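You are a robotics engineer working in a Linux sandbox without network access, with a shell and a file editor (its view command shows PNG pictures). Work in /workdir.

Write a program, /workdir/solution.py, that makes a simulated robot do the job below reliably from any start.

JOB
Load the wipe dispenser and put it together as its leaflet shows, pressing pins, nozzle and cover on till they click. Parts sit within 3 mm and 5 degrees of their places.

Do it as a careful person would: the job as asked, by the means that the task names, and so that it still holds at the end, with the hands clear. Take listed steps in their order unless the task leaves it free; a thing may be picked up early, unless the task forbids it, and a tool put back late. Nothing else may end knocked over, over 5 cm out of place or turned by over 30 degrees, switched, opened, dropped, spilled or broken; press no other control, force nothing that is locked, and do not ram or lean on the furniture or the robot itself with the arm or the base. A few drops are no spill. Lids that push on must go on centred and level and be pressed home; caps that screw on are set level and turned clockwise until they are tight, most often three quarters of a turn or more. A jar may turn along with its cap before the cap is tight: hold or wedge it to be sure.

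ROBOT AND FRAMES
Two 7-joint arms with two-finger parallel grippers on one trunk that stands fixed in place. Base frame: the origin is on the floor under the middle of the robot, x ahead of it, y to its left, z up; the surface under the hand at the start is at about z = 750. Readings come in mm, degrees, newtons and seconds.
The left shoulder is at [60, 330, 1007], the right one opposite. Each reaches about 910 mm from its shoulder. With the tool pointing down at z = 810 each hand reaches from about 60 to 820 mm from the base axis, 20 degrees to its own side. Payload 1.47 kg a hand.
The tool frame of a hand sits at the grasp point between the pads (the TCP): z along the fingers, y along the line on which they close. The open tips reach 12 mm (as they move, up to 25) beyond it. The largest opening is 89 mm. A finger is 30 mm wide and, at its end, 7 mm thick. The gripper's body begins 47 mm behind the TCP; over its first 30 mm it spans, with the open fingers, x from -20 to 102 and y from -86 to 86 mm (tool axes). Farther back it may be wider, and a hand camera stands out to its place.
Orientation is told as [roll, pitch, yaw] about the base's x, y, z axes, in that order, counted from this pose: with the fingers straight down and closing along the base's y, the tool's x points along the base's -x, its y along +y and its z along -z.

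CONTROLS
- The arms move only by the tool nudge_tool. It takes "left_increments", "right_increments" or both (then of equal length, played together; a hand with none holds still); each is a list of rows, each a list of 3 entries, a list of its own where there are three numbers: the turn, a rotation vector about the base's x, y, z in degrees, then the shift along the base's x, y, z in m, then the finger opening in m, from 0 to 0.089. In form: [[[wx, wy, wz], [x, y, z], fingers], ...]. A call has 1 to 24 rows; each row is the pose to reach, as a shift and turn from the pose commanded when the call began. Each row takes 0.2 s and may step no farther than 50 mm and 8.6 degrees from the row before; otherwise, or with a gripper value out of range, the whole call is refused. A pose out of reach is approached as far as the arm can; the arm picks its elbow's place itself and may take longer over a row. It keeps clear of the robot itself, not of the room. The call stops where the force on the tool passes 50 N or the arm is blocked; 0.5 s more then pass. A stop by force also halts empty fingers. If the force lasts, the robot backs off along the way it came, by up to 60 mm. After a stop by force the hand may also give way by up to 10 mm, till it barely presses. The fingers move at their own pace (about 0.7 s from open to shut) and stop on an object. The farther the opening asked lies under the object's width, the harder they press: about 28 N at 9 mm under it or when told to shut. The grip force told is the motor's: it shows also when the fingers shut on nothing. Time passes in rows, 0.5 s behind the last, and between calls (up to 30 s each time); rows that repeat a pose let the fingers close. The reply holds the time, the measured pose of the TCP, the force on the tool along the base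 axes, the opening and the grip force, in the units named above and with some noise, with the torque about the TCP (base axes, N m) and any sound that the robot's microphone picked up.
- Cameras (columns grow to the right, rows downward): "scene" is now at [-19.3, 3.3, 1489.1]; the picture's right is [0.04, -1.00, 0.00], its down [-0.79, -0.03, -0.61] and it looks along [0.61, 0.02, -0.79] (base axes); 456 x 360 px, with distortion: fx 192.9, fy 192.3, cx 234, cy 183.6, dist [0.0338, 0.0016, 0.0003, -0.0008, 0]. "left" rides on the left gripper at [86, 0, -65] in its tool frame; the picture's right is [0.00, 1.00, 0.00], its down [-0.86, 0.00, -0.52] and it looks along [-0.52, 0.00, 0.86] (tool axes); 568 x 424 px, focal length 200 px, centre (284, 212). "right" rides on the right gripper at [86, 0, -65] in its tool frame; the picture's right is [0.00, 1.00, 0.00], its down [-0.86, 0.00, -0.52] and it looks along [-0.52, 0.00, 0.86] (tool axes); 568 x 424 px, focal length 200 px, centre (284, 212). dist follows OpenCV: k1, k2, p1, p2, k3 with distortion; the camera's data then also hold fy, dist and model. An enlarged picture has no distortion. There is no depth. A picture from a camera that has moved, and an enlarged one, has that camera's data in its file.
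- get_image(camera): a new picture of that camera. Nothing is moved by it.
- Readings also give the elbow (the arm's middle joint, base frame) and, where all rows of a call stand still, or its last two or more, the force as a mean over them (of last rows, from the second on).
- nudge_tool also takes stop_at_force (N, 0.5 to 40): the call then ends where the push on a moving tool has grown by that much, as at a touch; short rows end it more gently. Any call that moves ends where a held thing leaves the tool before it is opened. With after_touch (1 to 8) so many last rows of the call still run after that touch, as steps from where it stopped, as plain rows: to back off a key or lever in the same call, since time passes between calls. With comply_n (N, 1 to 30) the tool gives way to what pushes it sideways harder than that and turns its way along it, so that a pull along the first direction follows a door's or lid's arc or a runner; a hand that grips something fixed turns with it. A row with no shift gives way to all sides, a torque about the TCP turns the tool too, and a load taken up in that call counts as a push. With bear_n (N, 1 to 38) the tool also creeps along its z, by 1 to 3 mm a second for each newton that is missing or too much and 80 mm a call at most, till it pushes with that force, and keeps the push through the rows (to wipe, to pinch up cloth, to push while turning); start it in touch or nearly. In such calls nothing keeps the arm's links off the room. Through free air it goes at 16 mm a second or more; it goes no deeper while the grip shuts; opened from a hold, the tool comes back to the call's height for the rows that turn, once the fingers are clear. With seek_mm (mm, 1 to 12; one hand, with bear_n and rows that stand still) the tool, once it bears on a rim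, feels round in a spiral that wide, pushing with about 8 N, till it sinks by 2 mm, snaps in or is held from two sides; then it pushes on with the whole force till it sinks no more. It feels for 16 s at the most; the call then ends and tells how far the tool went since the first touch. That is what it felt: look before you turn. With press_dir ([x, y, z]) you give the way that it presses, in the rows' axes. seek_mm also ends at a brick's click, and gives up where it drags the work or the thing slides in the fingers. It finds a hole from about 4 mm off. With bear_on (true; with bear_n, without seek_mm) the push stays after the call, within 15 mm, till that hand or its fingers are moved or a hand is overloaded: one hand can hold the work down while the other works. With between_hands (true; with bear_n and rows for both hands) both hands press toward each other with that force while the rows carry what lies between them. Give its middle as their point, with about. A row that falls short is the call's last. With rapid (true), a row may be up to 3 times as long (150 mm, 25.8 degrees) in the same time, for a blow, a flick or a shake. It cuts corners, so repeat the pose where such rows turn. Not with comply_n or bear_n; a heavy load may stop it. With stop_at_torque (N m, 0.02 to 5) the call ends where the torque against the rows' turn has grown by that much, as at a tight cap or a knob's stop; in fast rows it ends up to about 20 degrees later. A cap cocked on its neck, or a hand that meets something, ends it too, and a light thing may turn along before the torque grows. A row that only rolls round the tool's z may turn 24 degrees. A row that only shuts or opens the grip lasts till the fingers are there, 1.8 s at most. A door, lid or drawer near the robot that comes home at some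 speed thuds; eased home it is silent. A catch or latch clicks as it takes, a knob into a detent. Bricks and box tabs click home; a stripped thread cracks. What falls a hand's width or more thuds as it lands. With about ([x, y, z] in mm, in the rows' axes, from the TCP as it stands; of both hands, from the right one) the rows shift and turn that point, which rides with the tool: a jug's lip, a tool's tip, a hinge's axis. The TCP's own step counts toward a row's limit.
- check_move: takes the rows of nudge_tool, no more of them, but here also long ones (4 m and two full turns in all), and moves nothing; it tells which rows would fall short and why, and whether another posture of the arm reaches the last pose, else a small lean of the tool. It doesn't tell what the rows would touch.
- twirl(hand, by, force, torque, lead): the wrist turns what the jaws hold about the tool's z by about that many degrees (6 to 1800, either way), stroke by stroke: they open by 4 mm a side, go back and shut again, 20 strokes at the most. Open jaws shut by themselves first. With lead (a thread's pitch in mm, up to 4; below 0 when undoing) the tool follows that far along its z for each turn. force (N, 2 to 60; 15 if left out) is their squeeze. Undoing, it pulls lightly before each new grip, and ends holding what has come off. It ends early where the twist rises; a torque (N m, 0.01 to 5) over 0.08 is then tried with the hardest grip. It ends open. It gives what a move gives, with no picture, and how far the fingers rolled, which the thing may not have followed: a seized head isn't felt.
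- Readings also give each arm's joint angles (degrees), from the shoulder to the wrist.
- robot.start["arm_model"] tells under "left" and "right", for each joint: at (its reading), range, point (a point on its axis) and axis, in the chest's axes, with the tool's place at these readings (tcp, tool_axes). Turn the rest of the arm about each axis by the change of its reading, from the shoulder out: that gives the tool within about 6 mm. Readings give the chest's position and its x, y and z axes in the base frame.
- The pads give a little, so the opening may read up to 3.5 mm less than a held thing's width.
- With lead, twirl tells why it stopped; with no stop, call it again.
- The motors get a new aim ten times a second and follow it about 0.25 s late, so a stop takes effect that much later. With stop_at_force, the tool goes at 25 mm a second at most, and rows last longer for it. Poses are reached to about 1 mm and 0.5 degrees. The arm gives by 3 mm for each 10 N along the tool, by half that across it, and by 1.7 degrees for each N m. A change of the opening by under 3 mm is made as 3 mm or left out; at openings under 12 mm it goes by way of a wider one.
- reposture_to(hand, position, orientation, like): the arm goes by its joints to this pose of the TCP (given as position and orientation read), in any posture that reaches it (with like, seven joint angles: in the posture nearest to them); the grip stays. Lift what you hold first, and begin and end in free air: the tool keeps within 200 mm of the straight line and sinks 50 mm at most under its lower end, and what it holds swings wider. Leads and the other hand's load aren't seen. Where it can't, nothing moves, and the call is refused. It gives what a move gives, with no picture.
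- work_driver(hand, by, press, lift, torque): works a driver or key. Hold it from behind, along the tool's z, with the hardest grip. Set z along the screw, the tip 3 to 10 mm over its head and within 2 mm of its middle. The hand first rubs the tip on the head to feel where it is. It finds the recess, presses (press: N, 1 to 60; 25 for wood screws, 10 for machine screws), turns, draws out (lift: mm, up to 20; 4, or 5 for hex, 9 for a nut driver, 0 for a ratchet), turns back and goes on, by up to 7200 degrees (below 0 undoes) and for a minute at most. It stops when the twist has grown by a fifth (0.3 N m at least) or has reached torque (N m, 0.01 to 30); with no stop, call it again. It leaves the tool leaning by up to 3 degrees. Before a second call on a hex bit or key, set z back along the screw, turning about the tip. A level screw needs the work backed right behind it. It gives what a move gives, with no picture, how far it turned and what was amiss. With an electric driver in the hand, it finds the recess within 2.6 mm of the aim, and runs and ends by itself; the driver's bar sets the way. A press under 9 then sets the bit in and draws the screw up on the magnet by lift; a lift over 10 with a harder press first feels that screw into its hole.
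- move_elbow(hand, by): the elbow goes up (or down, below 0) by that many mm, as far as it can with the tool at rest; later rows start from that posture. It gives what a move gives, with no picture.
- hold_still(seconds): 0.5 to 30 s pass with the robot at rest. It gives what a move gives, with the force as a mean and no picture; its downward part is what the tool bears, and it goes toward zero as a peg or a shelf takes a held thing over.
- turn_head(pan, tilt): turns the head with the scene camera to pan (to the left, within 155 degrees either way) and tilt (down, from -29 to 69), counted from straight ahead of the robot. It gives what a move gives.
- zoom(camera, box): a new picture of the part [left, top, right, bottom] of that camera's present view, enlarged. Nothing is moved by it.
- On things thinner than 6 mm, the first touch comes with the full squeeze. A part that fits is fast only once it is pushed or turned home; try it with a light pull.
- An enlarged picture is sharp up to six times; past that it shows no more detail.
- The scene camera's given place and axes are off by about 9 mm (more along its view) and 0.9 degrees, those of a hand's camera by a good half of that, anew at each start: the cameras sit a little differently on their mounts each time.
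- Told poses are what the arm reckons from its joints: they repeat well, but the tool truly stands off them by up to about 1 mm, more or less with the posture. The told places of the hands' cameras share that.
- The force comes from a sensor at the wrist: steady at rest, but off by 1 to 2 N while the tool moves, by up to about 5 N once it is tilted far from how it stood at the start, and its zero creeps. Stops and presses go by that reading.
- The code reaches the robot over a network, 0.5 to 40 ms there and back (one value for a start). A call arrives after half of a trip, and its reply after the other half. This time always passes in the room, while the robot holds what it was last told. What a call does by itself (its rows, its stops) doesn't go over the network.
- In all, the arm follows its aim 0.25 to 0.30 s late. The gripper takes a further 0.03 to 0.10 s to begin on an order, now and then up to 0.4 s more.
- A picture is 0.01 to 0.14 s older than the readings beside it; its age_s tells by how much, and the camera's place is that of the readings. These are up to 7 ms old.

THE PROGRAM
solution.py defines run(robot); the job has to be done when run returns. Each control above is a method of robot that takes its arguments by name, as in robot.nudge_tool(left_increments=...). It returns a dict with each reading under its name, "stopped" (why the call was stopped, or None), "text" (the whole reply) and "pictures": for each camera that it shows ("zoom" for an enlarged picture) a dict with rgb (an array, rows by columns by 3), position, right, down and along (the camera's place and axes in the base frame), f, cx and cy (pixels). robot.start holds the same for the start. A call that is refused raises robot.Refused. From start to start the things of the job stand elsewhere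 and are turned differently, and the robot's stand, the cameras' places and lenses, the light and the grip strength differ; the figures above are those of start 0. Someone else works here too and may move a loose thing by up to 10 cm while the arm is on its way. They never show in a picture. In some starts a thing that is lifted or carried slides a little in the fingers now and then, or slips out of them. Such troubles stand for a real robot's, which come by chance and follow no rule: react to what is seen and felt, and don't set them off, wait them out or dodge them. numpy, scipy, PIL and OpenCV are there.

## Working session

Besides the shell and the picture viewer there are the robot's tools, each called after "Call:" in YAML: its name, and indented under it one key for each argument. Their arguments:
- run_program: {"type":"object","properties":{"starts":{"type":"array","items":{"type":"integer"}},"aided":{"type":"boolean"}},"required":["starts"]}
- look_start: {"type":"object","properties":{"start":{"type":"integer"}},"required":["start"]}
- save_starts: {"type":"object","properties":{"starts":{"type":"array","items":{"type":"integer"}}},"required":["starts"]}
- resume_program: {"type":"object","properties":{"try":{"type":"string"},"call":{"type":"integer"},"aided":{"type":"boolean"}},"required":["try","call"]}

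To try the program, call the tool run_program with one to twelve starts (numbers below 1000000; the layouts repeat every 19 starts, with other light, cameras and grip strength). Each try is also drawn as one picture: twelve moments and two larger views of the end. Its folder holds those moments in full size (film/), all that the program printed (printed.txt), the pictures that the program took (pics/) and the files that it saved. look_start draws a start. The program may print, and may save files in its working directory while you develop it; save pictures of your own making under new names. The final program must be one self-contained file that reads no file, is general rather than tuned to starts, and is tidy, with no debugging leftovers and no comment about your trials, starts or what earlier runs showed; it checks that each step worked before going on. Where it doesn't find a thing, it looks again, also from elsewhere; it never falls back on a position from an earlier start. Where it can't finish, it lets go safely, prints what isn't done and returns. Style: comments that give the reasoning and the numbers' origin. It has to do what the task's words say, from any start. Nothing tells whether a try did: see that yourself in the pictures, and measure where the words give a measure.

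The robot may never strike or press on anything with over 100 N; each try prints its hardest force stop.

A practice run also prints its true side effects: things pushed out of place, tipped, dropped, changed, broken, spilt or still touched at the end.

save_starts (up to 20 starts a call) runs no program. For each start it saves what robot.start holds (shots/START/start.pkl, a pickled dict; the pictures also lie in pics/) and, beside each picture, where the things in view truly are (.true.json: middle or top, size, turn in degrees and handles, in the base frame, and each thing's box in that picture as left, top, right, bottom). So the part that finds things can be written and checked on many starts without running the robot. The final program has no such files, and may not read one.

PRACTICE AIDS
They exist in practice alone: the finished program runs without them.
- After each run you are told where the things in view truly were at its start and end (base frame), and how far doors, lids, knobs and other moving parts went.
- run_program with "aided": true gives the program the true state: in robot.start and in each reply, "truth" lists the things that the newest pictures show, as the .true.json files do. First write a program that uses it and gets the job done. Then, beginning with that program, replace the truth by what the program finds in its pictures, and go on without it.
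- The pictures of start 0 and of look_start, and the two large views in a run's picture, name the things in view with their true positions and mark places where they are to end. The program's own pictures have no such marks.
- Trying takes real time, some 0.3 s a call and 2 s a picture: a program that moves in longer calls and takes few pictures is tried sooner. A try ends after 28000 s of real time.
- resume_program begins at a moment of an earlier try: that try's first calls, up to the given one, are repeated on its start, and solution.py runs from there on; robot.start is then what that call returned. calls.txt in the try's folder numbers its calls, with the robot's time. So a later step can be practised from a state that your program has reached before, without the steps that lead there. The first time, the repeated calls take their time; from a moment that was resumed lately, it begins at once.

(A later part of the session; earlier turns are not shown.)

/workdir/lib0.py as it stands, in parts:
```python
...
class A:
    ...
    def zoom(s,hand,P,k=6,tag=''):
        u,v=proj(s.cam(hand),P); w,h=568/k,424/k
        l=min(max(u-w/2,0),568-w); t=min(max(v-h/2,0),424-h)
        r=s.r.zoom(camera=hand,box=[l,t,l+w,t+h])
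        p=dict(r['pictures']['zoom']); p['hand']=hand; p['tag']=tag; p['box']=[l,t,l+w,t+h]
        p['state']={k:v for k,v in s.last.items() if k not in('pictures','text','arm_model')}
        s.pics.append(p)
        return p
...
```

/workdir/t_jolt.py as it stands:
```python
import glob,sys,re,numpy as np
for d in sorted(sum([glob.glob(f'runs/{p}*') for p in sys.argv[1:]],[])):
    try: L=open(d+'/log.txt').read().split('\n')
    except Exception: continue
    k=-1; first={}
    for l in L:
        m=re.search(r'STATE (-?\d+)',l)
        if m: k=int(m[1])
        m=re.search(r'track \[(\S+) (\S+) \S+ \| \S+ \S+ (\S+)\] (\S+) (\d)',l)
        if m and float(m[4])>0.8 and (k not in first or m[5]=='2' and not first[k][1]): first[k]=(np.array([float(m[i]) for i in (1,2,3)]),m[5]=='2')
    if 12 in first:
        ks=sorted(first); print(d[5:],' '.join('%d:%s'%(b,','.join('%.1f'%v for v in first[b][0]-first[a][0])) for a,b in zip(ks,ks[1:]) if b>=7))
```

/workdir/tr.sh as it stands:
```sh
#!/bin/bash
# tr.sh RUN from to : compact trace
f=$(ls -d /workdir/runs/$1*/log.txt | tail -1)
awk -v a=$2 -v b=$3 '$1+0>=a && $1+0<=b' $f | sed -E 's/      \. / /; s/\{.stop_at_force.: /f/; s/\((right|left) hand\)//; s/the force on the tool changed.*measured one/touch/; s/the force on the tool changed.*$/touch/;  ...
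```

```bash
cd /workdir && W=170 ./tr.sh 036_start122 395 520 | grep -v "spot " | head -150
```

```text
 395 r 0 reposture [529.1 -69.8 905.7 | 0.1 -0.3 -44.0] F [ 0. -0.9 -0.5] w 48.1 27.4 
 396 r 3 [529.2 -69.2 904.8 | -0.0 -0.3 -44.0] F [-0.11 -1.08 -0.65] w 48.1 27.7 
 397 in hand [-0.03 0.12 -0.28] [-0.23 0.05 0.02] 0.97
 398 track [499.9 -40.5 762.3 | -0.0 0.1 -89.5] 0.99 1
 399 r 4 [499.8 -41.0 880.4 | -0.3 -0.0 -44.6] F [-0.16 -0.9 -1.22] w 48.1 27.9 
 400 in hand [-0.06 0.14 -0.25] [-0.24 -0.01 0.05] 0.92
 401 r 3 [500.4 -40.7 874.5 | -0.2 -0.1 -44.6] F [ 0.06 -1.01 -0.94] w 48.1 28.3 
 401 aligned (0, 0) [-0.52 0.06 -0.07]
 402 r 7 f3} [500.1 -40.1 864.4 | -0.2 -0.1 -44.6] F [-0.2 -0.7 -0.1] w 48.1 28.0 stop 7 : touch
 402 lowered lid True -0.03 [-0.2 -0.7 -0.1]
 403 r 4 [500.2 -40.1 864.4 | -0.2 -0.1 -44.6] F [-0.53 -0.97 0.22] w 56.4 0.1 
 404 r 7 [499.8 -40.1 934.3 | -0.2 0.0 -44.6] F [-0.25 -1.02 0.05] w 56.4 0.1 
 405 track [500.2 -39.8 762.2 | -0.0 -0.0 -89.7] 1.0 1
 406 in case [0.0 0.1 66.0 | -0.2 -0.0 0.0] 1.0
 406 STATE 7
 406 pick corner pin left [401.1 -6.7 789.5 | 0.0 53.0 -147.6] 16 32 8.5
 407 r 0 reposture [350.6 -349.9 1039.9 | 0.1 -0.1 -59.9] F [ 0.8 -0.8 0.3] w 56.4 0.0 
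 408 r 3 [349.8 -349.6 1039.9 | 0.1 -0.1 -59.9] F [ 0.04 -0.79 0.19] w 56.4 0.1 
 409 l 0 reposture [333.5 -50.1 859.4 | -0.6 52.9 -148.3] F [ 1.6 -0.2 -1.6] w 62.9 0.0 
 410 l 3 [333.3 -49.5 850.1 | 0.1 52.7 -147.7] F [ 1.13 0.01 -1.78] w 32.0 0.0 
 411 far [435.6 10.5 770.3 | 168.8 90.0 20.3] 1.0
 412 l 4 [385.2 -20.0 806.1 | -0.4 52.9 -148.8] F [ 1.45 -0.22 -1.81] w 32.0 0.1 
 413 near [435.7 10.5 770.2 | 178.7 90.0 30.1] 0.91
 414 l 3 [391.4 -16.7 800.9 | 0.1 53.3 -148.5] F [ 1.33 -0.1 -1.54] w 32.0 0.0 
 415 l 7 f4.0} [404.6 -8.3 789.6 | 0.1 53.3 -148.4] F [ 1. -0.1 -1.6] w 32.0 0.1 
 416 l 4 [404.6 -8.2 789.7 | 0.1 53.4 -148.4] F [ 1. -0.14 -1.07] w 15.6 28.0 
 416 gripped 15.6 28.0 [ 0.15 -0.15 -0.36]
 417 l 6 [405.0 -8.3 829.5 | 0.1 53.3 -148.4] F [ 1.11 -0.24 -1.3 ] w 15.6 28.3 
 418 l 4 [405.0 -8.3 900.3 | 0.2 53.1 -148.4] F [ 0.84 0.01 -1.13] w 15.6 28.2 
 419 l 0 reposture [526.6 -126.5 946.0 | 0.2 -36.7 -104.9] F [-1.1 -1. 1.3] w 15.6 28.1 
 420 l 3 [526.5 -126.6 946.0 | 0.2 -36.6 -105.0] F [-1.17 -0.95 1.26] w 15.6 27.4 
 421 in hand [ 0.37 0.46 -0.35] [-0.01 -0. 0.01] 0.95
 422 track [499.1 -39.9 762.5 | -0.0 -0.0 -89.4] 0.92 1
 423 l 4 [532.9 -96.5 887.1 | -0.1 -36.6 -104.3] F [-0.87 -0.85 0.97] w 15.6 28.1 
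 424 in hand [ 0.27 0.45 -0.25] [ 0.03 -0.1 -0.02] 0.95
 425 track [499.1 -40.0 762.5 | -0.0 -0.1 -89.4] 0.98 2
 426 l 3 [533.0 -95.3 881.0 | -0.1 -36.6 -104.3] F [-1. -0.84 1.46] w 15.6 27.7 
 427 l 5 [533.5 -95.8 880.5 | 0.0 -36.6 -104.1] F [-1.15 -0.79 0.71] w 15.6 27.7 
 427 aligned (0, 0) [-0.19 -0.07 0.29]
 428 l 6 f3} [534.0 -96.5 872.1 | 0.0 -36.6 -104.1] F [-0.6 -1.5 1. ] w 15.6 27.9 stop 6 : touch
 428 lowered corner pin True 11.31 [-0.6 -1.5 1. ]
 428 press 872.1 [ 0.55 -0.71 0.29] [0. 0.] False
 429 l 3 [534.0 -96.5 872.2 | 0.0 -36.7 -104.2] F [-2.1 -0.29 3.96] w 15.6 28.2 
 429 press 872.2 [-0.95 0.5 3.25] [0. 0.] False
 430 l 3 [533.8 -96.3 871.6 | 0.4 -36.9 -104.4] F [-0.73 -1.96 5.14] w 15.6 27.5 
 430 press 871.6 [ 0.42 -1.17 4.43] [-0.2 0.2] False
 431 l 3 [533.9 -96.3 870.9 | 0.4 -37.0 -104.4] F [-1.13 -1.59 6.96] w 15.6 27.6 
 431 press 870.9 [ 0.02 -0.8 6.25] [-0.1 0.2] False
 432 l 3 [533.7 -96.2 870.2 | 0.6 -37.0 -104.5] F [-1.07 -1.19 8.23] w 15.6 28.2 
 432 press 870.2 [ 0.08 -0.4 7.52] [-0.3 0.3] False
 433 l 3 [533.7 -96.3 869.5 | 0.5 -37.0 -104.5] F [-1.26 -0.89 10.39] w 15.6 27.8 
 433 press 869.5 [-0.11 -0.1 9.68] [-0.3 0.2] False
 433 stuck 8.71 9.68
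 434 l 2 [533.6 -96.3 869.5 | 0.7 -36.9 -104.5] F [ 0.8 -2.1 1.7] w 15.6 28.4 
 435 l 4 [532.6 -96.0 869.3 | 0.7 -36.9 -105.0] F [-0.71 -1.38 1.35] w 35.6 0.1 
 436 l 7 [532.9 -95.6 940.3 | 0.7 -36.9 -105.0] F [-1.26 -1.15 1.22] w 35.6 0.0 
 437 in case [76.1 28.8 70.4 | 0.5 -0.3 -15.0] 1.0
 438 l 0 reposture [528.7 -115.4 902.3 | 0.0 0.1 20.1] F [-0.2 0.2 0.4] w 35.6 0.1 
 439 l 3 [528.0 -115.4 902.5 | 0.0 -0.0 20.0] F [-0.36 0. 0.46] w 0.0 22.7 
 440 l 3 [529.2 -115.4 892.5 | 0.0 -0.0 20.0] F [-0.05 0.1 0.35] w 0.0 22.6 
 441 l 10 f3.0} [529.2 -115.5 885.1 | 0.0 -0.0 20.0] F [-0.5 0.3 1.1] w 0.0 22.0 stop 7 : touch
 441 press 885.1 [-0.45 0.2 0.75] [0. 0.] False
 442 l 3 [528.9 -115.5 885.0 | -0.1 -0.1 20.1] F [0.22 0.4 3.11] w 0.0 22.4 
 442 press 885.0 [0.27 0.3 2.76] [-0.3 0. ] False
 443 l 3 [528.7 -115.3 884.4 | -0.2 -0.0 20.0] F [-0.5 -0.24 4.74] w 0.0 22.6 
 443 press 884.4 [-0.45 -0.34 4.39] [-0.5 0.2] False
 444 l 3 [528.6 -115.0 883.0 | -0.3 -0.1 20.0] F [ 0.17 -0.37 4.62] w 0.0 22.0 
 444 press 883.0 [ 0.22 -0.47 4.27] [-0.6 0.5] False
 445 l 3 [529.0 -115.8 881.9 | -0.2 -0.1 20.0] F [-0.86 0.55 6.01] w 0.0 21.2 
 445 press 881.9 [-0.81 0.45 5.66] [-0.2 -0.3] False
 446 l 3 [529.0 -116.0 881.7 | -0.4 -0.2 20.0] F [-1.1 0.87 8.79] w 0.0 22.1 
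 446 press 881.7 [-1.05 0.77 8.44] [-0.2 -0.5] False
 447 l 3 [528.9 -115.4 881.2 | -0.6 -0.2 20.0] F [-1.11 0.47 9.56] w 0.0 21.9 
 447 press 881.2 [-1.06 0.37 9.21] [-0.3 0.1] False
 448 l 3 [529.2 -115.6 881.0 | -0.6 -0.2 20.0] F [-1.74 0.67 11.79] w 0.0 22.0 
 448 press 881.0 [-1.69 0.57 11.44] [ 0. -0.1] False
 449 l 3 [528.9 -115.3 880.8 | -0.8 -0.3 20.0] F [-1.2 0.38 13.84] w 0.0 21.8 
 449 press 880.8 [-1.15 0.28 13.49] [-0.3 0.2] False
 450 l 3 [528.9 -115.3 880.5 | -0.8 -0.3 20.0] F [-1.1 0.31 15.28] w 0.0 22.0 
 450 press 880.5 [-1.05 0.21 14.93] [-0.3 0.2] False
 451 l 3 [528.7 -115.5 880.2 | -1.0 -0.4 20.0] F [-0.92 0.78 17.53] w 0.0 22.1 
 451 press 880.2 [-0.87 0.68 17.18] [-0.5 0. ] False
 452 l 3 [528.7 -115.5 879.7 | -1.1 -0.5 20.0] F [-1.37 0.72 19.75] w 0.0 21.4 
 452 press 879.7 [-1.32 0.62 19.4 ] [-0.5 0. ] False
 453 l 3 [529.7 -111.5 868.1 | -0.4 -0.3 20.3] F [-0.84 0.43 11.66] w 0.0 22.7 
 453 press 868.1 [-0.79 0.33 11.31] [0.5 4. ] False
 454 l 5 [528.1 -115.1 932.5 | 0.0 0.1 20.0] F [-0.35 0.23 0.92] w 0.0 22.3 
 454 RETRY the corner pin is not in its seat
 455 l 1 [528.0 -116.0 940.5 | 0.0 -0.0 20.0] F [0.1 0.5 0.1] w 0.0 22.3 
 456 l 0 reposture [350.8 349.9 1040.3 | -0.2 0.0 59.8] F [-0.1 -0.1 0.5] w 0.0 23.1 
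 457 l 3 [349.6 350.1 1040.0 | -0.2 0.0 59.8] F [-0.28 -0.21 0.46] w 0.0 23.0 
 458 r 0 reposture [593.2 -144.2 960.5 | 0.2 12.0 -25.1] F [-0.6 -0.4 -0.2] w 56.4 0.1 
 459 r 3 [593.3 -144.3 961.0 | 0.2 11.9 -25.2] F [-0.35 -0.4 0.06] w 56.4 0.0 
 461 in case [75.4 25.4 73.5 | -0.1 -0.0 0.0] 0.12
 464 r 0 reposture [519.2 -110.5 979.7 | -0.1 -14.1 -24.8] F [ 0. -1.1 0. ] w 56.4 0.1 
 465 r 3 [519.6 -110.4 979.7 | -0.1 -14.0 -24.8] F [-0.03 -1.24 -0.01] w 56.4 0.0 
 467 r 0 reposture [533.3 -105.3 980.0 | -0.2 -14.1 -115.1] F [-0.3 -0.7 0. ] w 56.4 0.1 
 468 r 3 [533.3 -105.5 980.0 | -0.2 -14.1 -115.0] F [-0.15 -0.72 0.09] w 56.4 0.1 
 470 r 0 reposture [498.9 -178.5 966.4 | -0.2 12.0 -115.2] F [-0.2 -0.4 0.4] w 56.4 0.2 
 471 r 3 [498.9 -178.5 966.4 | -0.2 12.0 -115.2] F [-0.19 -0.49 0.4 ] w 56.4 0.0 
 472 hunt corner pin [ 529. -114.53 797.44] [443.3 -42.1 841.1 | -14.9 -54.2 168.0] 0.38 3
 473 r 0 reposture [502.3 -270.1 1050.6 | 0.2 11.9 -25.2] F [-0.4 -0.5 0.2] w 56.4 0.0 
 474 r 3 [501.4 -271.1 1050.4 | 0.2 11.9 -25.3] F [-0.56 -0.41 0.13] w 56.4 0.1 
 480 r 0 reposture [349.6 -350.0 1039.7 | 0.2 0.2 -60.2] F [-0.8 -0.7 0.4] w 56.4 0.1 
 481 r 3 [349.9 -349.9 1039.7 | 0.1 0.2 -60.1] F [-0.34 -0.84 0.33] w 56.4 0.0 
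 482 l 0 reposture [497.3 188.5 1051.2 | 0.0 11.8 24.8] F [0. 0. 0.8] w 0.0 22.7 
 483 l 3 [496.9 189.1 1051.3 | -0.1 11.8 25.0] F [-0.4 -0.05 0.85] w 0.0 22.5 
 491 l 0 reposture [350.4 349.9 1040.1 | 0.0 0.1 60.0] F [-0.5 0.2 0. ] w 0.0 22.3 
 492 l 3 [350.4 349.9 1040.0 | 0.0 0.1 60.0] F [-0.57 0.01 0.09] w 0.0 22.3 
 493 r 0 reposture [345.5 -112.5 981.1 | -0.1 11.9 -89.8] F [ 0. -0.2 0. ] w 56.4 0.0 
 494 r 3 [345.5 -112.4 980.9 | -0.1 12.0 -89.7] F [-0.31 -0.14 0.08] w 56.4 0.1 
 500 r 0 reposture [519.2 -14.5 980.7 | 0.2 12.2 160.1] F [ 0.3 -1.2 0.5] w 56.4 0.1 
 501 r 3 [519.0 -14.7 980.7 | 0.2 12.2 160.1] F [-0.1 -1.06 0.4 ] w 56.4 0.1 
 507 found corner pin [621.6 -121.7 789.4 | -180.0 0.0 180.0]
 507 pick corner pin right [404.8 -216.1 789.5 | 0.0 53.0 125.7] 16 24 8.5
 508 r 0 reposture [358.1 -151.5 860.2 | 0.2 52.9 126.0] F [ 0.7 -1.4 0.2] w 56.4 0.0 
 509 r 3 [357.9 -151.4 849.8 | 0.2 52.9 126.0] F [ 0.61 -1.59 0.15] w 24.4 0.1 
 510 far [425.9 -246.2 770.3 | -170.7 90.0 -44.2] 1.0
 511 r 4 [390.7 -199.8 805.7 | 0.2 52.9 126.5] F [ 0.67 -1.85 -0.31] w 24.4 0.1 
 512 near [426.2 -246.4 769.7 | 172.2 90.0 -61.3] 0.83
 513 r 3 [394.6 -204.6 800.9 | 0.2 53.0 126.5] F [ 0.53 -1.92 0. ] w 24.4 0.1 
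 514 r 7 f4.0} [404.9 -216.7 789.2 | 0.1 52.9 126.5] F [ 0. -1.1 1.2] w 24.4 0.2 
 515 r 4 [405.0 -216.8 789.2 | 0.1 53.0 126.5] F [ 0.51 -1.73 0.51] w 15.6 27.7 
 515 gripped 15.6 27.7 [-0.36 -0.54 -0.36]
 516 r 6 [404.9 -217.4 829.3 | 0.2 52.9 126.5] F [ 0.37 -1.71 0.3 ] w 15.6 28.2 
 517 r 3 [404.9 -217.0 860.1 | 0.1 52.9 126.5] F [ 0.44 -2.08 0.61] w 15.6 27.3 
 518 r 0 reposture [522.6 -103.6 946.9 | 0.0 -37.0 120.6] F [-1.2 0. 0.5] w 15.6 28.1 
 519 r 3 [522.4 -103.8 947.1 | 0.0 -37.2 120.6] F [-1. -0.01 0.45] w 15.6 28.1 
 520 in hand [-0.14 0.21 0.18] [-0.13 1.16 0.1 ] 0.83
```

```bash
cd /workdir && W=200 ./tr.sh 036_start131 236 272; sed -n 329p runs/036_start131/log.txt | cut -c150-600; ls runs/036_start122/film runs/036_start122/pics | head -40; cat v.py; grep -n "^45[0-9] " runs/036_start122/calls.txt
```

```text
 236 r 0 reposture [576.6 -57.6 945.5 | 0.1 -45.1 105.5] F [ 0.9 0.5 -1.5] w 16.0 27.6 
 237 r 3 [576.7 -57.4 945.4 | 0.1 -45.1 105.6] F [ 0.66 0.59 -1.43] w 16.0 27.9 
 238 in hand [ 0.24 0.65 -0.09] [-0.43 0.44 0.44] 1.0
 239 track [549.5 10.3 762.3 | 0.1 0.1 -89.6] 0.98 1
 240 r 4 [584.6 -84.5 885.4 | -1.1 -45.5 106.0] F [ 1.04 0.27 -1.34] w 16.0 27.6 
 241 in hand [ 0.19 0.64 -0.05] [-0.43 0.45 0.44] 1.0
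 242 track [549.5 10.2 762.3 | 0.1 0.1 -89.6] 1.0 2
 243 r 3 [585.0 -84.5 880.0 | -1.1 -45.5 106.0] F [ 1.08 0.58 -1.06] w 16.0 27.8 
 243 aligned (0, 0) [-0.31 -0.09 -0.35]
 244 r 6 f3} [584.5 -84.5 871.4 | -1.0 -45.5 106.0] F [ 0.5 0.7 -1.3] w 16.0 28.1 stop 6 : touch
 244 lowered corner pin True 11.75 [ 0.5 0.7 -1.3]
 244 press 871.4 [-0.58 0.12 -0.24] [0. 0.] False
 245 r 3 [584.5 -84.6 871.3 | -1.1 -45.6 106.2] F [-0.61 0.14 1.43] w 16.0 27.6 
 245 press 871.3 [-1.69 -0.44 2.49] [ 0. -0.1] False
 246 r 3 [584.5 -84.8 870.6 | -1.4 -45.6 106.3] F [0.27 0.52 2.75] w 16.0 27.7 
 246 press 870.6 [-0.81 -0.06 3.81] [ 0. -0.3] False
 247 r 3 [584.3 -84.8 869.9 | -1.5 -45.7 106.4] F [-0.26 0.2 4.62] w 16.0 28.1 
 247 press 869.9 [-1.34 -0.38 5.68] [-0.2 -0.3] False
 248 r 3 [584.3 -84.5 866.7 | -1.6 -45.6 106.4] F [2.25 1.45 2.37] w 16.0 27.9 
 248 press 866.7 [1.17 0.87 3.43] [-0.2 0. ] False
 248 stuck 7.05 3.43
 249 r 2 [584.4 -84.5 866.5 | -1.6 -45.6 106.3] F [ 0.8 0.9 -1.1] w 16.0 27.5 
 250 r 4 [584.4 -84.5 866.5 | -1.6 -45.6 106.4] F [ 0.5 1.02 -1.03] w 35.6 0.1 
 251 r 7 [585.1 -84.2 937.1 | -1.7 -45.6 106.4] F [ 0.61 0.71 -0.96] w 35.6 0.1 
 252 in case [74.4 29.0 68.7 | 0.6 -0.0 -165.0] 1.0
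 253 r 3 [584.9 -84.3 939.9 | -1.6 -45.6 106.3] F [ 0.92 0.94 -0.87] w 0.0 22.6 
 254 r 0 reposture [579.0 -63.6 940.5 | 0.1 -0.0 159.9] F [ 0.8 0.7 -0.1] w 0.0 22.3 
 255 r 3 [578.9 -64.6 900.2 | 0.2 -0.1 159.8] F [ 0.42 0.59 -0.67] w 0.0 23.0 
 256 r 3 [579.3 -64.4 890.5 | 0.1 -0.1 159.8] F [ 0.29 0.64 -0.1 ] w 0.0 22.5 
 257 r 9 f3.0} [579.2 -64.3 882.1 | 0.2 -0.1 159.8] F [ 0.2 0.1 -0.1] w 0.0 22.7 stop 7 : touch
 257 press 882.1 [-0.09 -0.54 0. ] [0. 0.] False
 258 r 3 [579.6 -64.0 882.0 | 0.1 -0.0 159.8] F [-0.35 0.15 2.69] w 0.0 22.6 
 258 press 882.0 [-0.64 -0.49 2.79] [0.4 0.3] False
 259 r 3 [579.4 -64.0 881.4 | -0.1 0.2 160.3] F [-0.24 0.19 4.78] w 0.0 22.0 
 259 press 881.4 [-0.53 -0.45 4.88] [0.2 0.3] False
 260 r 3 [579.0 -64.4 881.2 | -0.3 0.3 160.3] F [0.68 0.59 6.04] w 0.0 21.9 
 260 press 881.2 [ 0.39 -0.05 6.14] [-0.2 -0.1] False
 261 r 3 [578.8 -64.4 880.7 | -0.4 0.4 160.3] F [0.56 0.71 8.18] w 0.0 22.2 
 261 press 880.7 [0.27 0.07 8.28] [-0.4 -0.1] False
 262 r 3 [579.0 -64.2 880.4 | -0.4 0.4 160.3] F [-0.15 0.42 10.09] w 0.0 21.7 
 262 press 880.4 [-0.44 -0.22 10.19] [-0.2 0.1] False
 263 r 3 [579.3 -63.9 879.8 | -0.4 0.4 160.3] F [-1.1 0.11 12.36] w 0.0 22.0 
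 263 press 879.8 [-1.39 -0.53 12.46] [0.1 0.4] False
 264 r 3 [579.2 -64.2 879.5 | -0.6 0.5 160.4] F [-1.04 0.67 13.81] w 0.0 21.6 
 264 press 879.5 [-1.33 0.03 13.91] [0. 0.1] False
 265 r 3 [578.6 -64.6 878.9 | -0.7 0.7 160.3] F [-0.67 0.63 16.03] w 0.0 22.1 
 265 press 878.9 [-9.600e-01 -1.000e-02 1.613e+01] [-0.6 -0.3] False
 266 r 3 [576.7 -63.1 875.2 | 0.5 1.1 160.5] F [ -6.21 -14.97 51.58] w 0.0 21.3 stop 3 : the force on the tool passed its limit at 199 N (the readings are from after th heard: snap
 266 press 875.2 [ -6.5 -15.61 51.68] [-2.5 1.2] True
 267 r 5 [582.7 -66.0 935.1 | -1.3 -0.1 159.9] F [0.23 0.3 0.13] w 0.0 22.2 
 267 time_s: 385.6
 267 RETRY the right arm fell short by 6 mm
 268 r 1 [582.6 -66.1 940.2 | -1.3 -0.1 159.9] F [ 0.3 0.2 -0.3] w 0.0 22.1 
 269 r 3 [579.3 -64.2 900.1 | -0.1 -0.1 159.8] F [ 0.46 0.47 -0.42] w 0.0 22.8 
 270 r 3 [579.2 -64.1 890.4 | -0.1 -0.1 159.8] F [ 0.5 0.3 -0.41] w 0.0 23.4 
 271 r 9 f3.0} [579.1 -64.2 875.3 | -0.1 -0.1 159.8] F [0.6 0.3 0.6] w 0.0 23.1 stop 9 : touch
 271 press 875.3 [0.1 0. 1.01] [0. 0.] True
 272 r 3 [579.1 -64.2 875.2 | -0.1 -0.1 159.8] F [-0.74 -0.44 3.33] w 0.0 22.1 
 272 press 875.2 [-1.24 -0.74 3.74] [0. 0.] True
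 the force on the tool passed its limit at 199 N (the readings are from after th heard: snap
runs/036_start122/film:
00_0s.png
01_35s.png
02_77s.png
03_107s.png
04_151s.png
05_215s.png
06_301s.png
07_415s.png
08_571s.png
09_669s.png
10_785s.png
11_871s.png

runs/036_start122/pics:
000_left.json
000_left.png
000_right.json
000_right.png
000_scene.json
000_scene.png
008_zoom.json
008_zoom.png
009_zoom.json
009_zoom.png
013_zoom.json
013_zoom.png
017_zoom.json
017_zoom.png
020_zoom.json
020_zoom.png
024_zoom.json
024_zoom.png
027_zoom.json
027_zoom.png
031_zoom.json
031_zoom.png
037_zoom.json
037_zoom.png
041_zoom.json
import sys; sys.path.insert(0,'/workdir')
from vw import *
ims=[]
for a in sys.argv[3:]:
    run,cs=a.split(':'); D=loadrun(run)['shots']
    for c in map(int,cs.split(',')):
        for i,p in enumerate(D):
            if p['call']==c:
                s=mkshot(p); last={}
                for n,T,q in p['marks']: last[(n,tuple((T[:3,3]/15).round()))]=(n,T,q)
                ims.append(draw(s,[(SH[n],T) for n,T,q in last.values()],label='%s c%d %s'%(run[-2:],p['call'],' '.join('%.2f'%q for _,_,q in last.values() if q is not None))))
sheet(ims,cols=min(int(sys.argv[1]),len(ims)),scale=float(sys.argv[2]))
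450:450 529.7 s nudge_tool
451:451 530.9 s nudge_tool
452:452 532.0 s nudge_tool
453:453 533.1 s nudge_tool
454:454 534.6 s nudge_tool
455:455 535.4 s nudge_tool
456:456 538.4 s reposture_to
457:457 540.3 s nudge_tool
458:458 542.4 s reposture_to
459:459 543.5 s nudge_tool
```

```bash
cd /workdir && cat dev_head.py; grep -h "heard" runs/036_start122/log.txt | cut -c1-40,150-300 | head
```

```text
import pickle, time, sys, traceback
SHOTS=[]; TRUTH={}; T0=time.time(); VERBOSE=True
import warnings; warnings.simplefilter('ignore')
def fmt(T): return '[%s | %s]'%(' '.join('%.1f'%v for v in T[:3,3]),' '.join('%.1f'%v for v in Rotation.from_matrix(T[:3,:3]).as_euler('xyz',degrees=True)))
NCALL=[0]; LOG=open('log.txt','w') if __name__!='lib' else sys.stdout
def log(*a):
    print('%4d'%NCALL[0],*[fmt(x) if isinstance(x,np.ndarray) and x.shape==(4,4) else (np.round(x,2) if isinstance(x,(float,np.ndarray)) else x) for x in a],flush=True,file=LOG)
def trace(arm,n,opt):
    NCALL[0]+=1
    if VERBOSE or arm.stopped:
        extra=[l for l in arm.text.split('\n') if 'sound' in l.lower() or 'heard' in l.lower() or 'click' in l.lower()]
        log('     .',arm.side[0],n,opt or '',arm.tool@DOWN,'F',arm.force,'w',arm.opening,arm.squeeze,'q',arm.joints.round().astype(int).tolist(),(arm.stopped or '')[:110],*extra)
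def keep(shot,reply):
    NCALL[0]+=1
    p=reply['pictures']['zoom']
    shot.n=len(SHOTS)
    SHOTS.append(dict(jpg=cv2.imencode('.png',p['rgb'])[1],f=p['f'],cx=p['cx'],cy=p['cy'],side=shot.arm.side,tool=shot.tool,opening=shot.arm.opening,mount=shot.arm.mount,truth=reply.get('truth'),call=NCALL[0],marks=[],screens=[(s.name,T) for s,T in shot.screens]))
    if reply.get('truth'): TRUTH['last']=reply['truth']
def mark(shot,shape,T,q=None):
    if hasattr(shot,'n'): SHOTS[shot.n]['marks'].append((shape.name,T,q)); SHOTS[shot.n]['mount']=shot.arm.mount
def dump(extra=None): pickle.dump(dict(shots=SHOTS,hunts=HUNTS,extra=extra),open('shots.pkl','wb'))
def hunted(scene,shape,shots,point,T,share):
    HUNTS.append(dict(shape=shape.name,shots=[s.n for s in shots],point=point,T=T,share=share,board=scene.board,parts=[(p.shape.name,p.pose,p.holder is not None) for p in scene.parts],call=NCALL[0]))
    if T is not None:
        for s in shots: mark(s,shape,T,share)
HUNTS=[]
```

```bash
cd /workdir && cat > /tmp/e1.py <<'E'
import numpy as np, json
def run(robot):
    def show(r,tag):
        print(tag,r['time_s'],r['left_position'],r['left_orientation'],r.get('left_mean force') or r['left_wrist_force'],r['left_ft_torque'],r['stopped'],[l for l in r['text'].split('\n') if 'heard' in l])
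    def truth():
        r=robot.zoom(camera='scene',box=[170,90,330,216]); t=r['truth']; t=t['things'] if isinstance(t,dict) else t
        for x in t:
            if any(k in x['name'] for k in('pin','lid','case','plate','window')) and x['centre'][2]>790: print('   ',x['name'],x['centre'],x.get('yaw'),x.get('tilt'))
    show(robot.start,'start'); truth(); robot.zoom(camera='left',box=[184,200,384,350])
    for k in range(8):
        r=robot.nudge_tool(left_increments=[[[0,0,0],[0,0,-0.0007],0]]*3); show(r,k)
        if r['left_position'][2]<877: break
    truth(); robot.zoom(camera='left',box=[184,200,384,350])
E
cp /tmp/e1.py solution.py
```

```text
(no output)
```

Call:
resume_program:
  try: "036_start122"
  call: 452
  aided: true

```text
start 122: the program ran to its end; ended at 535 s after 7 calls; force stops 0; side effects: wd pin0 is still touched; picture: runs/037_start122/film.png
truly, at the start (base frame, mm): moisture pad middle [560.0, 175.0, 775.0], turned -90.0 degrees; wipe refill middle [460.0, 175.0, 770.0], turned -90.0 degrees; wipe refill middle [324.0, 265.0, 770.0], turned 68.0 degrees; weight plate middle [291.0, -109.0, 768.0], turned 88.0 degrees; side window middle [455.0, 326.0, 792.0], turned 0.0 degrees; side window middle [455.0, 286.0, 792.0], turned 0.0 degrees; dispenser lid middle [550.0, -265.0, 773.0], turned -90.0 degrees; corner pin middle [423.0, 4.0, 770.0], turned -59.0 degrees; corner pin middle [418.0, -235.0, 770.0], turned -144.0 degrees; corner pin middle [402.0, -307.0, 770.0], turned -47.0 degrees; corner pin middle [348.0, -183.0, 770.0], turned -114.0 degrees; nozzle middle [403.0, -144.0, 770.0], turned 114.0 degrees; nozzle cover middle [473.0, -402.0, 775.0], turned -66.0 degrees; dispenser case middle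 [500.0, -40.0, 798.0], turned -90.0 degrees; dispenser parts board middle [455.0, -40.0, 764.0], turned -90.0 degrees; dispenser leaflet middle [721.0, 0.0, 883.0], turned -90.0 degrees
truly, at the end (base frame, mm): moisture pad middle [501.0, -41.0, 779.0], turned 90.0 degrees; wipe refill middle [501.0, -40.0, 792.0], turned 90.0 degrees; wipe refill middle [502.0, -40.0, 808.0], turned -90.0 degrees; weight plate middle [501.0, -40.0, 823.0], turned 90.0 degrees; side window middle [537.0, -40.0, 804.0], turned -89.0 degrees; side window middle [464.0, -40.0, 804.0], turned -90.0 degrees; dispenser lid middle [500.0, -40.0, 839.0], turned -90.0 degrees; corner pin middle [529.0, -115.0, 837.0], turned 64.0 degrees; corner pin middle [418.0, -235.0, 770.0], turned -144.0 degrees; corner pin middle [402.0, -307.0, 770.0], turned -47.0 degrees; corner pin middle [348.0, -183.0, 770.0], turned -114.0 degrees; nozzle middle [403.0, -144.0, 770.0], turned 114.0 degrees; nozzle cover middle [473.0, -402.0, 775.0], turned -66.0 degrees; dispenser case middle [500.0, -40.0, 798.0], turned -90.0 degrees; dispenser parts board middle [455.0, -40.0, 764.0], turned -90.0 degrees; dispenser leaflet middle [721.0, 0.0, 883.0], turned -90.0 degrees
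start 532.0 [528.5, -115.4, 879.6] [-1.1, -0.5, 20.0] [-1.37, 0.72, 19.75] [-0.05, -0.01, 0.01] None []
    weight plate [501.0, -40.0, 823.0] 90.0 0
    side window [537.0, -40.0, 804.0] -89.0 0
    side window [464.0, -40.0, 804.0] -90.0 0
    dispenser lid [500.0, -40.0, 839.0] -90.0 0
    corner pin [529.0, -115.0, 841.0] 64.0 0
    dispenser case [500.0, -40.0, 798.0] -90.0 0
0 533.1 [528.5, -115.3, 879.6] [-1.1, -0.5, 20.0] [-1.37, 0.64, 19.81] [-0.04, -0.01, 0.0] None []
1 534.3 [528.7, -115.8, 879.4] [-1.1, -0.5, 20.0] [-2.07, 1.76, 21.43] [0.0, -0.04, 0.01] None []
2 535.4 [528.6, -115.2, 875.5] [-1.0, -0.4, 20.0] [-0.32, 0.12, 16.52] [-0.03, 0.05, 0.0] None ['heard: snap']
    weight plate [501.0, -40.0, 823.0] 90.0 0
    side window [537.0, -40.0, 804.0] -89.0 0
    side window [464.0, -40.0, 804.0] -90.0 0
    dispenser lid [500.0, -40.0, 839.0] -90.0 0
    corner pin [529.0, -115.0, 837.0] 64.0 0
    dispenser case [500.0, -40.0, 798.0] -90.0 0
```

```bash
cd /workdir && python3 t_jolt.py 030 031 036; cat > /tmp/e2.py <<'E'
import numpy as np, json
def run(robot):
    def show(r,tag):
        print(tag,r['time_s'],r['left_position'],r['left_orientation'],r.get('left_mean force') or r['left_wrist_force'],r['left_ft_torque'],r['stopped'],[l for l in r['text'].split('\n') if 'heard' in l])
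    def truth():
        r=robot.zoom(camera='scene',box=[150,70,350,228]); t=r['truth']; t=t['things'] if isinstance(t,dict) else t
        print([(x['name'][-4:],x['centre'],x.get('tilt')) for x in t if any(k in x['name'] for k in('pin','lid','case')) and x['centre'][0]>440])
    show(robot.start,'start'); truth(); robot.zoom(camera='left',box=[84,100,484,400])
    show(robot.hold_still(seconds=0.5),'hold'); truth()
E
cp /tmp/e2.py solution.py; grep -n "^45[2-4] " runs/036_start122/calls.txt; ls runs/036_start122
```

```text
030_start88 7:-0.4,-0.4,0.3 8:1.0,-0.3,1.2 9:-0.4,-0.6,0.0 10:-0.7,-0.6,-0.2 11:0.9,0.6,0.1 12:-0.5,-0.5,-0.3
030_start94 7:1.5,-0.4,-0.1 8:-1.4,0.5,0.2 9:-0.1,-1.1,0.0 10:0.6,1.3,0.4 11:-0.3,-0.7,-0.6 12:-0.4,-0.1,0.0
031_start76 7:0.2,1.0,0.1 8:0.3,-1.5,-0.3 9:-0.2,-0.2,-0.2 10:-0.1,0.0,0.0 11:0.5,0.9,0.6 12:-0.3,-0.2,0.0
031_start77 7:-0.2,0.5,-0.1 8:0.3,-0.4,0.1 9:0.4,0.4,0.4 10:1.0,-0.4,-0.3 11:-1.0,0.6,-0.3 12:0.2,-0.1,0.0
031_start79 7:0.0,0.5,0.1 8:0.2,-0.7,-0.1 9:0.2,1.0,0.6 10:0.1,0.5,-0.1 11:0.1,-1.3,-0.5 12:-0.7,-0.3,0.1
031_start80 7:0.8,-0.7,-0.2 8:-0.8,0.4,-0.1 9:1.1,0.2,0.1 10:0.0,-0.5,0.0 11:-0.2,0.6,0.0 12:-0.3,-0.2,0.0
031_start84 7:-0.5,0.4,1.6 8:0.0,0.3,0.0 9:0.5,0.0,0.0 10:0.1,-0.2,0.0 11:0.0,0.0,0.0 12:0.0,-0.7,-1.7
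031_start85 7:-0.3,0.3,0.5 8:0.2,0.3,0.0 9:-0.3,-0.5,0.1 10:0.5,0.7,0.0 11:-0.1,-0.1,0.1 12:0.0,-0.3,-0.4
031_start87 7:0.4,0.7,-0.2 8:-0.5,0.7,0.0 9:-0.2,-1.3,0.2 10:0.4,0.5,0.1 11:-0.1,-0.2,0.0 12:0.4,-0.2,-0.1
031_start89 7:0.4,-0.5,0.2 8:-0.6,-1.5,0.0 9:-0.4,0.6,0.1 10:0.5,-0.3,-0.1 11:0.3,-0.2,-0.1 12:-0.6,0.3,0.2
031_start90 7:0.1,0.1,0.2 8:0.8,0.0,-0.1 9:-1.1,-1.3,0.1 10:0.6,0.7,-0.2 11:0.2,0.1,0.0 12:-0.4,0.1,0.0
031_start91 7:0.9,-1.1,0.3 8:-0.8,0.1,0.1 9:1.1,1.3,0.4 10:0.1,0.2,0.1 11:0.6,0.8,0.2 12:-0.6,-0.7,0.0
031_start92 7:-0.2,0.7,-0.4 8:-0.5,-1.2,0.2 9:0.1,0.1,0.1 10:0.1,0.5,0.1 11:0.0,0.1,-0.1 12:1.0,0.1,0.0
036_start114 7:-0.2,0.6,0.1 8:0.4,-0.9,0.1 9:0.1,-0.3,0.1 10:0.1,0.0,0.0 11:-0.5,-0.3,-0.3 12:0.0,0.2,0.0
036_start115 7:0.2,0.4,0.2 8:0.1,-0.4,0.1 9:-0.8,0.8,-0.1 10:2.1,0.1,0.5 11:-1.0,-0.5,-0.3 12:0.5,-0.1,0.0
036_start117 7:0.2,-0.2,-0.1 8:0.1,-0.5,-0.1 9:0.3,-0.3,0.0 10:-0.2,0.0,-0.1 11:-0.2,1.0,-0.1 12:0.0,-0.1,0.0
036_start119 7:-0.1,-0.1,-0.5 8:0.1,-0.2,0.1 9:0.5,0.4,0.3 10:0.0,0.0,0.0 11:0.3,0.3,0.0 12:-0.5,-0.5,-0.3
036_start121 7:0.2,-0.2,0.1 8:0.8,-1.2,-0.3 9:-0.6,0.5,0.1 10:0.2,1.1,0.1 11:0.0,0.1,0.0 12:0.0,-0.3,0.0
036_start124 7:0.0,0.0,-0.1 8:-1.0,0.3,0.9 9:1.0,-0.8,-0.3 10:-0.1,0.2,0.0 11:0.2,-0.4,0.0 12:-0.4,0.7,0.0
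036_start128 7:0.5,0.4,-0.2 8:-0.1,-0.2,-0.1 9:-0.3,0.0,0.2 10:0.1,0.1,0.2 11:-0.3,-0.2,-0.1 12:0.3,0.1,0.0
036_start129 7:-0.5,1.2,-0.2 8:1.0,0.0,0.1 9:0.0,-2.3,-0.7 10:0.2,-0.4,0.0 11:0.2,0.6,-0.2 12:-0.7,1.0,0.9
036_start131 7:-0.1,-0.1,0.2 8:0.3,0.1,-0.5 9:0.3,-0.5,-0.3 10:-2.3,0.7,-1.5 11:0.2,-0.9,0.1 12:-0.4,0.3,0.0
452:452 532.0 s nudge_tool
453:453 533.1 s nudge_tool
454:454 534.6 s nudge_tool
calls.txt
film
film.png
log.txt
pics
printed.txt
shots.pkl
solution.py
state-1.pkl
state00.pkl
state01.pkl
state02.pkl
state03.pkl
state04.pkl
state05.pkl
state06.pkl
state07.pkl
```

Call:
resume_program:
  try: "036_start122"
  call: 453
  aided: true

```text
start 122: the program ran to its end; ended at 534 s after 4 calls; force stops 0; side effects: none; picture: runs/038_start122/film.png
truly, at the start (base frame, mm): moisture pad middle [560.0, 175.0, 775.0], turned -90.0 degrees; wipe refill middle [460.0, 175.0, 770.0], turned -90.0 degrees; wipe refill middle [324.0, 265.0, 770.0], turned 68.0 degrees; weight plate middle [291.0, -109.0, 768.0], turned 88.0 degrees; side window middle [455.0, 326.0, 792.0], turned 0.0 degrees; side window middle [455.0, 286.0, 792.0], turned 0.0 degrees; dispenser lid middle [550.0, -265.0, 773.0], turned -90.0 degrees; corner pin middle [423.0, 4.0, 770.0], turned -59.0 degrees; corner pin middle [418.0, -235.0, 770.0], turned -144.0 degrees; corner pin middle [402.0, -307.0, 770.0], turned -47.0 degrees; corner pin middle [348.0, -183.0, 770.0], turned -114.0 degrees; nozzle middle [403.0, -144.0, 770.0], turned 114.0 degrees; nozzle cover middle [473.0, -402.0, 775.0], turned -66.0 degrees; dispenser case middle [500.0, -40.0, 798.0], turned -90.0 degrees; dispenser parts board middle [455.0, -40.0, 764.0], turned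 -90.0 degrees; dispenser leaflet middle [721.0, 0.0, 883.0], turned -90.0 degrees
truly, at the end (base frame, mm): wipe refill middle [469.0, 25.0, 808.0], turned -84.0 degrees; weight plate middle [470.0, 26.0, 823.0], turned 97.0 degrees; side window middle [505.0, 26.0, 804.0], turned -84.0 degrees; side window middle [432.0, 18.0, 804.0], turned -84.0 degrees; dispenser lid middle [556.0, -148.0, 773.0], turned 91.0 degrees; corner pin middle [620.0, -118.0, 763.0], turned -173.0 degrees; corner pin middle [418.0, -235.0, 770.0], turned -144.0 degrees; corner pin middle [402.0, -307.0, 770.0], turned -47.0 degrees; corner pin middle [348.0, -183.0, 770.0], turned -114.0 degrees; nozzle middle [403.0, -144.0, 770.0], turned 114.0 degrees; nozzle cover middle [473.0, -402.0, 775.0], turned -66.0 degrees; dispenser parts board middle [455.0, -40.0, 764.0], turned -90.0 degrees; dispenser case middle [468.0, 22.0, 798.0], turned -84.0 degrees; dispenser leaflet middle [721.0, 0.0, 883.0], turned -90.0 degrees; wet wipe middle [728.0, -286.0, 759.0], its own corners [[740.0, -267.0, 756.0], [775.0, -245.0, 753.0], [680.0, -333.0, 772.0], [688.0, -345.0, 750.0]], 27% lying open; navy bottle middle [863.0, -237.0, 834.0], turned -98.0 degrees
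truly, parts that move: navy bottle lid turns from 0 (shut) to 150 (open) degrees: -0 at the start, -0 to -0 on the way, -0 at the end
start 533.1 [529.4, -111.5, 868.2] [-0.4, -0.3, 20.3] [-0.84, 0.43, 11.66] [-0.01, 0.03, 0.01] None []
[(' lid', [442.0, -111.0, 821.0], 37), (' pin', [519.0, -88.0, 833.0], 36), ('case', [471.0, -9.0, 839.0], 37)]
hold 534.2 [526.1, -111.8, 861.7] [0.0, 0.0, 20.0] [-0.5, 0.22, 0.22] [-0.04, -0.1, 0.0] None []
[(' lid', [556.0, -148.0, 773.0], 0), (' pin', [620.0, -118.0, 763.0], 38), ('case', [468.0, 22.0, 798.0], 0)]
```

```bash
cd /workdir && grep -n "^26[3-8] " runs/036_start131/calls.txt; grep -h -B2 -A1 "passed its limit" runs/0[23]*/log.txt | sed -E 's/ q \[[^]]*\]//; s/ +/ /g; s/the force on the tool passed its//' | cut -c1-200 | head -50
```

```text
263:263 380.6 s nudge_tool
264:264 381.8 s nudge_tool
265:265 382.9 s nudge_tool
266:266 384.0 s nudge_tool
267:267 385.6 s nudge_tool
268:268 386.3 s nudge_tool
 424 . r 3 [629.6 -63.3 879.2 | 1.1 -0.6 -40.1] F [-1.68 -0.47 21.73] w 0.0 21.3 
 424 press 3.6 [-2.19 -0.42 22.03] [-0.4 0. ] False
 425 . r 3 [629.0 -64.2 875.3 | 1.2 -0.6 -40.1] F [-0.96 -0.3 23.22] w 0.0 22.7 stopped in row 3 (right hand):  limit at 50 N (the readings are from after the heard: snap
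 425 press -0.3 [-1.47 -0.25 23.52] [-1. -0.9] True
--
 322 . l 3 [472.8 -114.1 879.0 | 0.5 0.8 160.0] F [-0.66 1.55 22.77] w 0.0 21.9 
 322 press 4.09 [-1.03 2.07 22.96] [-0.2 0.5] False
 323 . l 3 [472.4 -113.7 875.1 | 0.4 0.8 160.0] F [-0.35 1.6 23.7 ] w 0.0 22.1 stopped in row 3 (left hand):  limit at 50 N (the readings are from after the heard: snap
 323 press 0.19 [-0.72 2.12 23.89] [-0.6 0.9] True
--
 93 . r 0 reposture [392.2 -118.1 860.6 | 0.0 -0.1 -160.2] F [0.4 0.3 0. ] w 0.0 23.1 
 94 . r 3 [393.1 -118.2 859.8 | 0.0 0.0 -160.2] F [ 0.79 -0.09 0.4 ] w 0.0 22.5 
 96 . r 4 [392.2 -118.6 803.2 | 0.1 -0.5 -160.2] F [-0.98 0.14 6.46] w 0.0 22.5 stopped in row 4 (right hand):  limit at 50 N (the readings are from after the
 97 . r 8 [487.8 -285.3 881.2 | 0.1 -0.0 160.0] F [ 0.44 -0.05 0.55] w 0.0 22.8 
--
 266 . r 3 [629.2 -113.2 879.2 | 1.7 -0.2 -59.9] F [-5.900e-01 2.000e-02 2.648e+01] w 0.0 22.2 
 266 press 4.94 [-1.28 0.21 26.19] [-0.3 -0.1] False
 267 . r 3 [629.3 -113.4 875.8 | 1.6 -0.2 -59.9] F [ 0.48 0.58 29.86] w 0.0 23.0 stopped in row 3 (right hand):  limit at 50 N (the readings are from after the heard: snap
 267 press 1.54 [-0.21 0.77 29.57] [-0.2 -0.3] True
--
 265 . r 3 [578.6 -64.6 878.9 | -0.7 0.7 160.3] F [-0.67 0.63 16.03] w 0.0 22.1 
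 265 press 878.9 [-9.600e-01 -1.000e-02 1.613e+01] [-0.6 -0.3] False
 266 . r 3 [576.7 -63.1 875.2 | 0.5 1.1 160.5] F [ -6.21 -14.97 51.58] w 0.0 21.3 stopped in row 3 (right hand):  limit at 199 N (the readings are from after th heard: snap
 266 press 875.2 [ -6.5 -15.61 51.68] [-2.5 1.2] True
```

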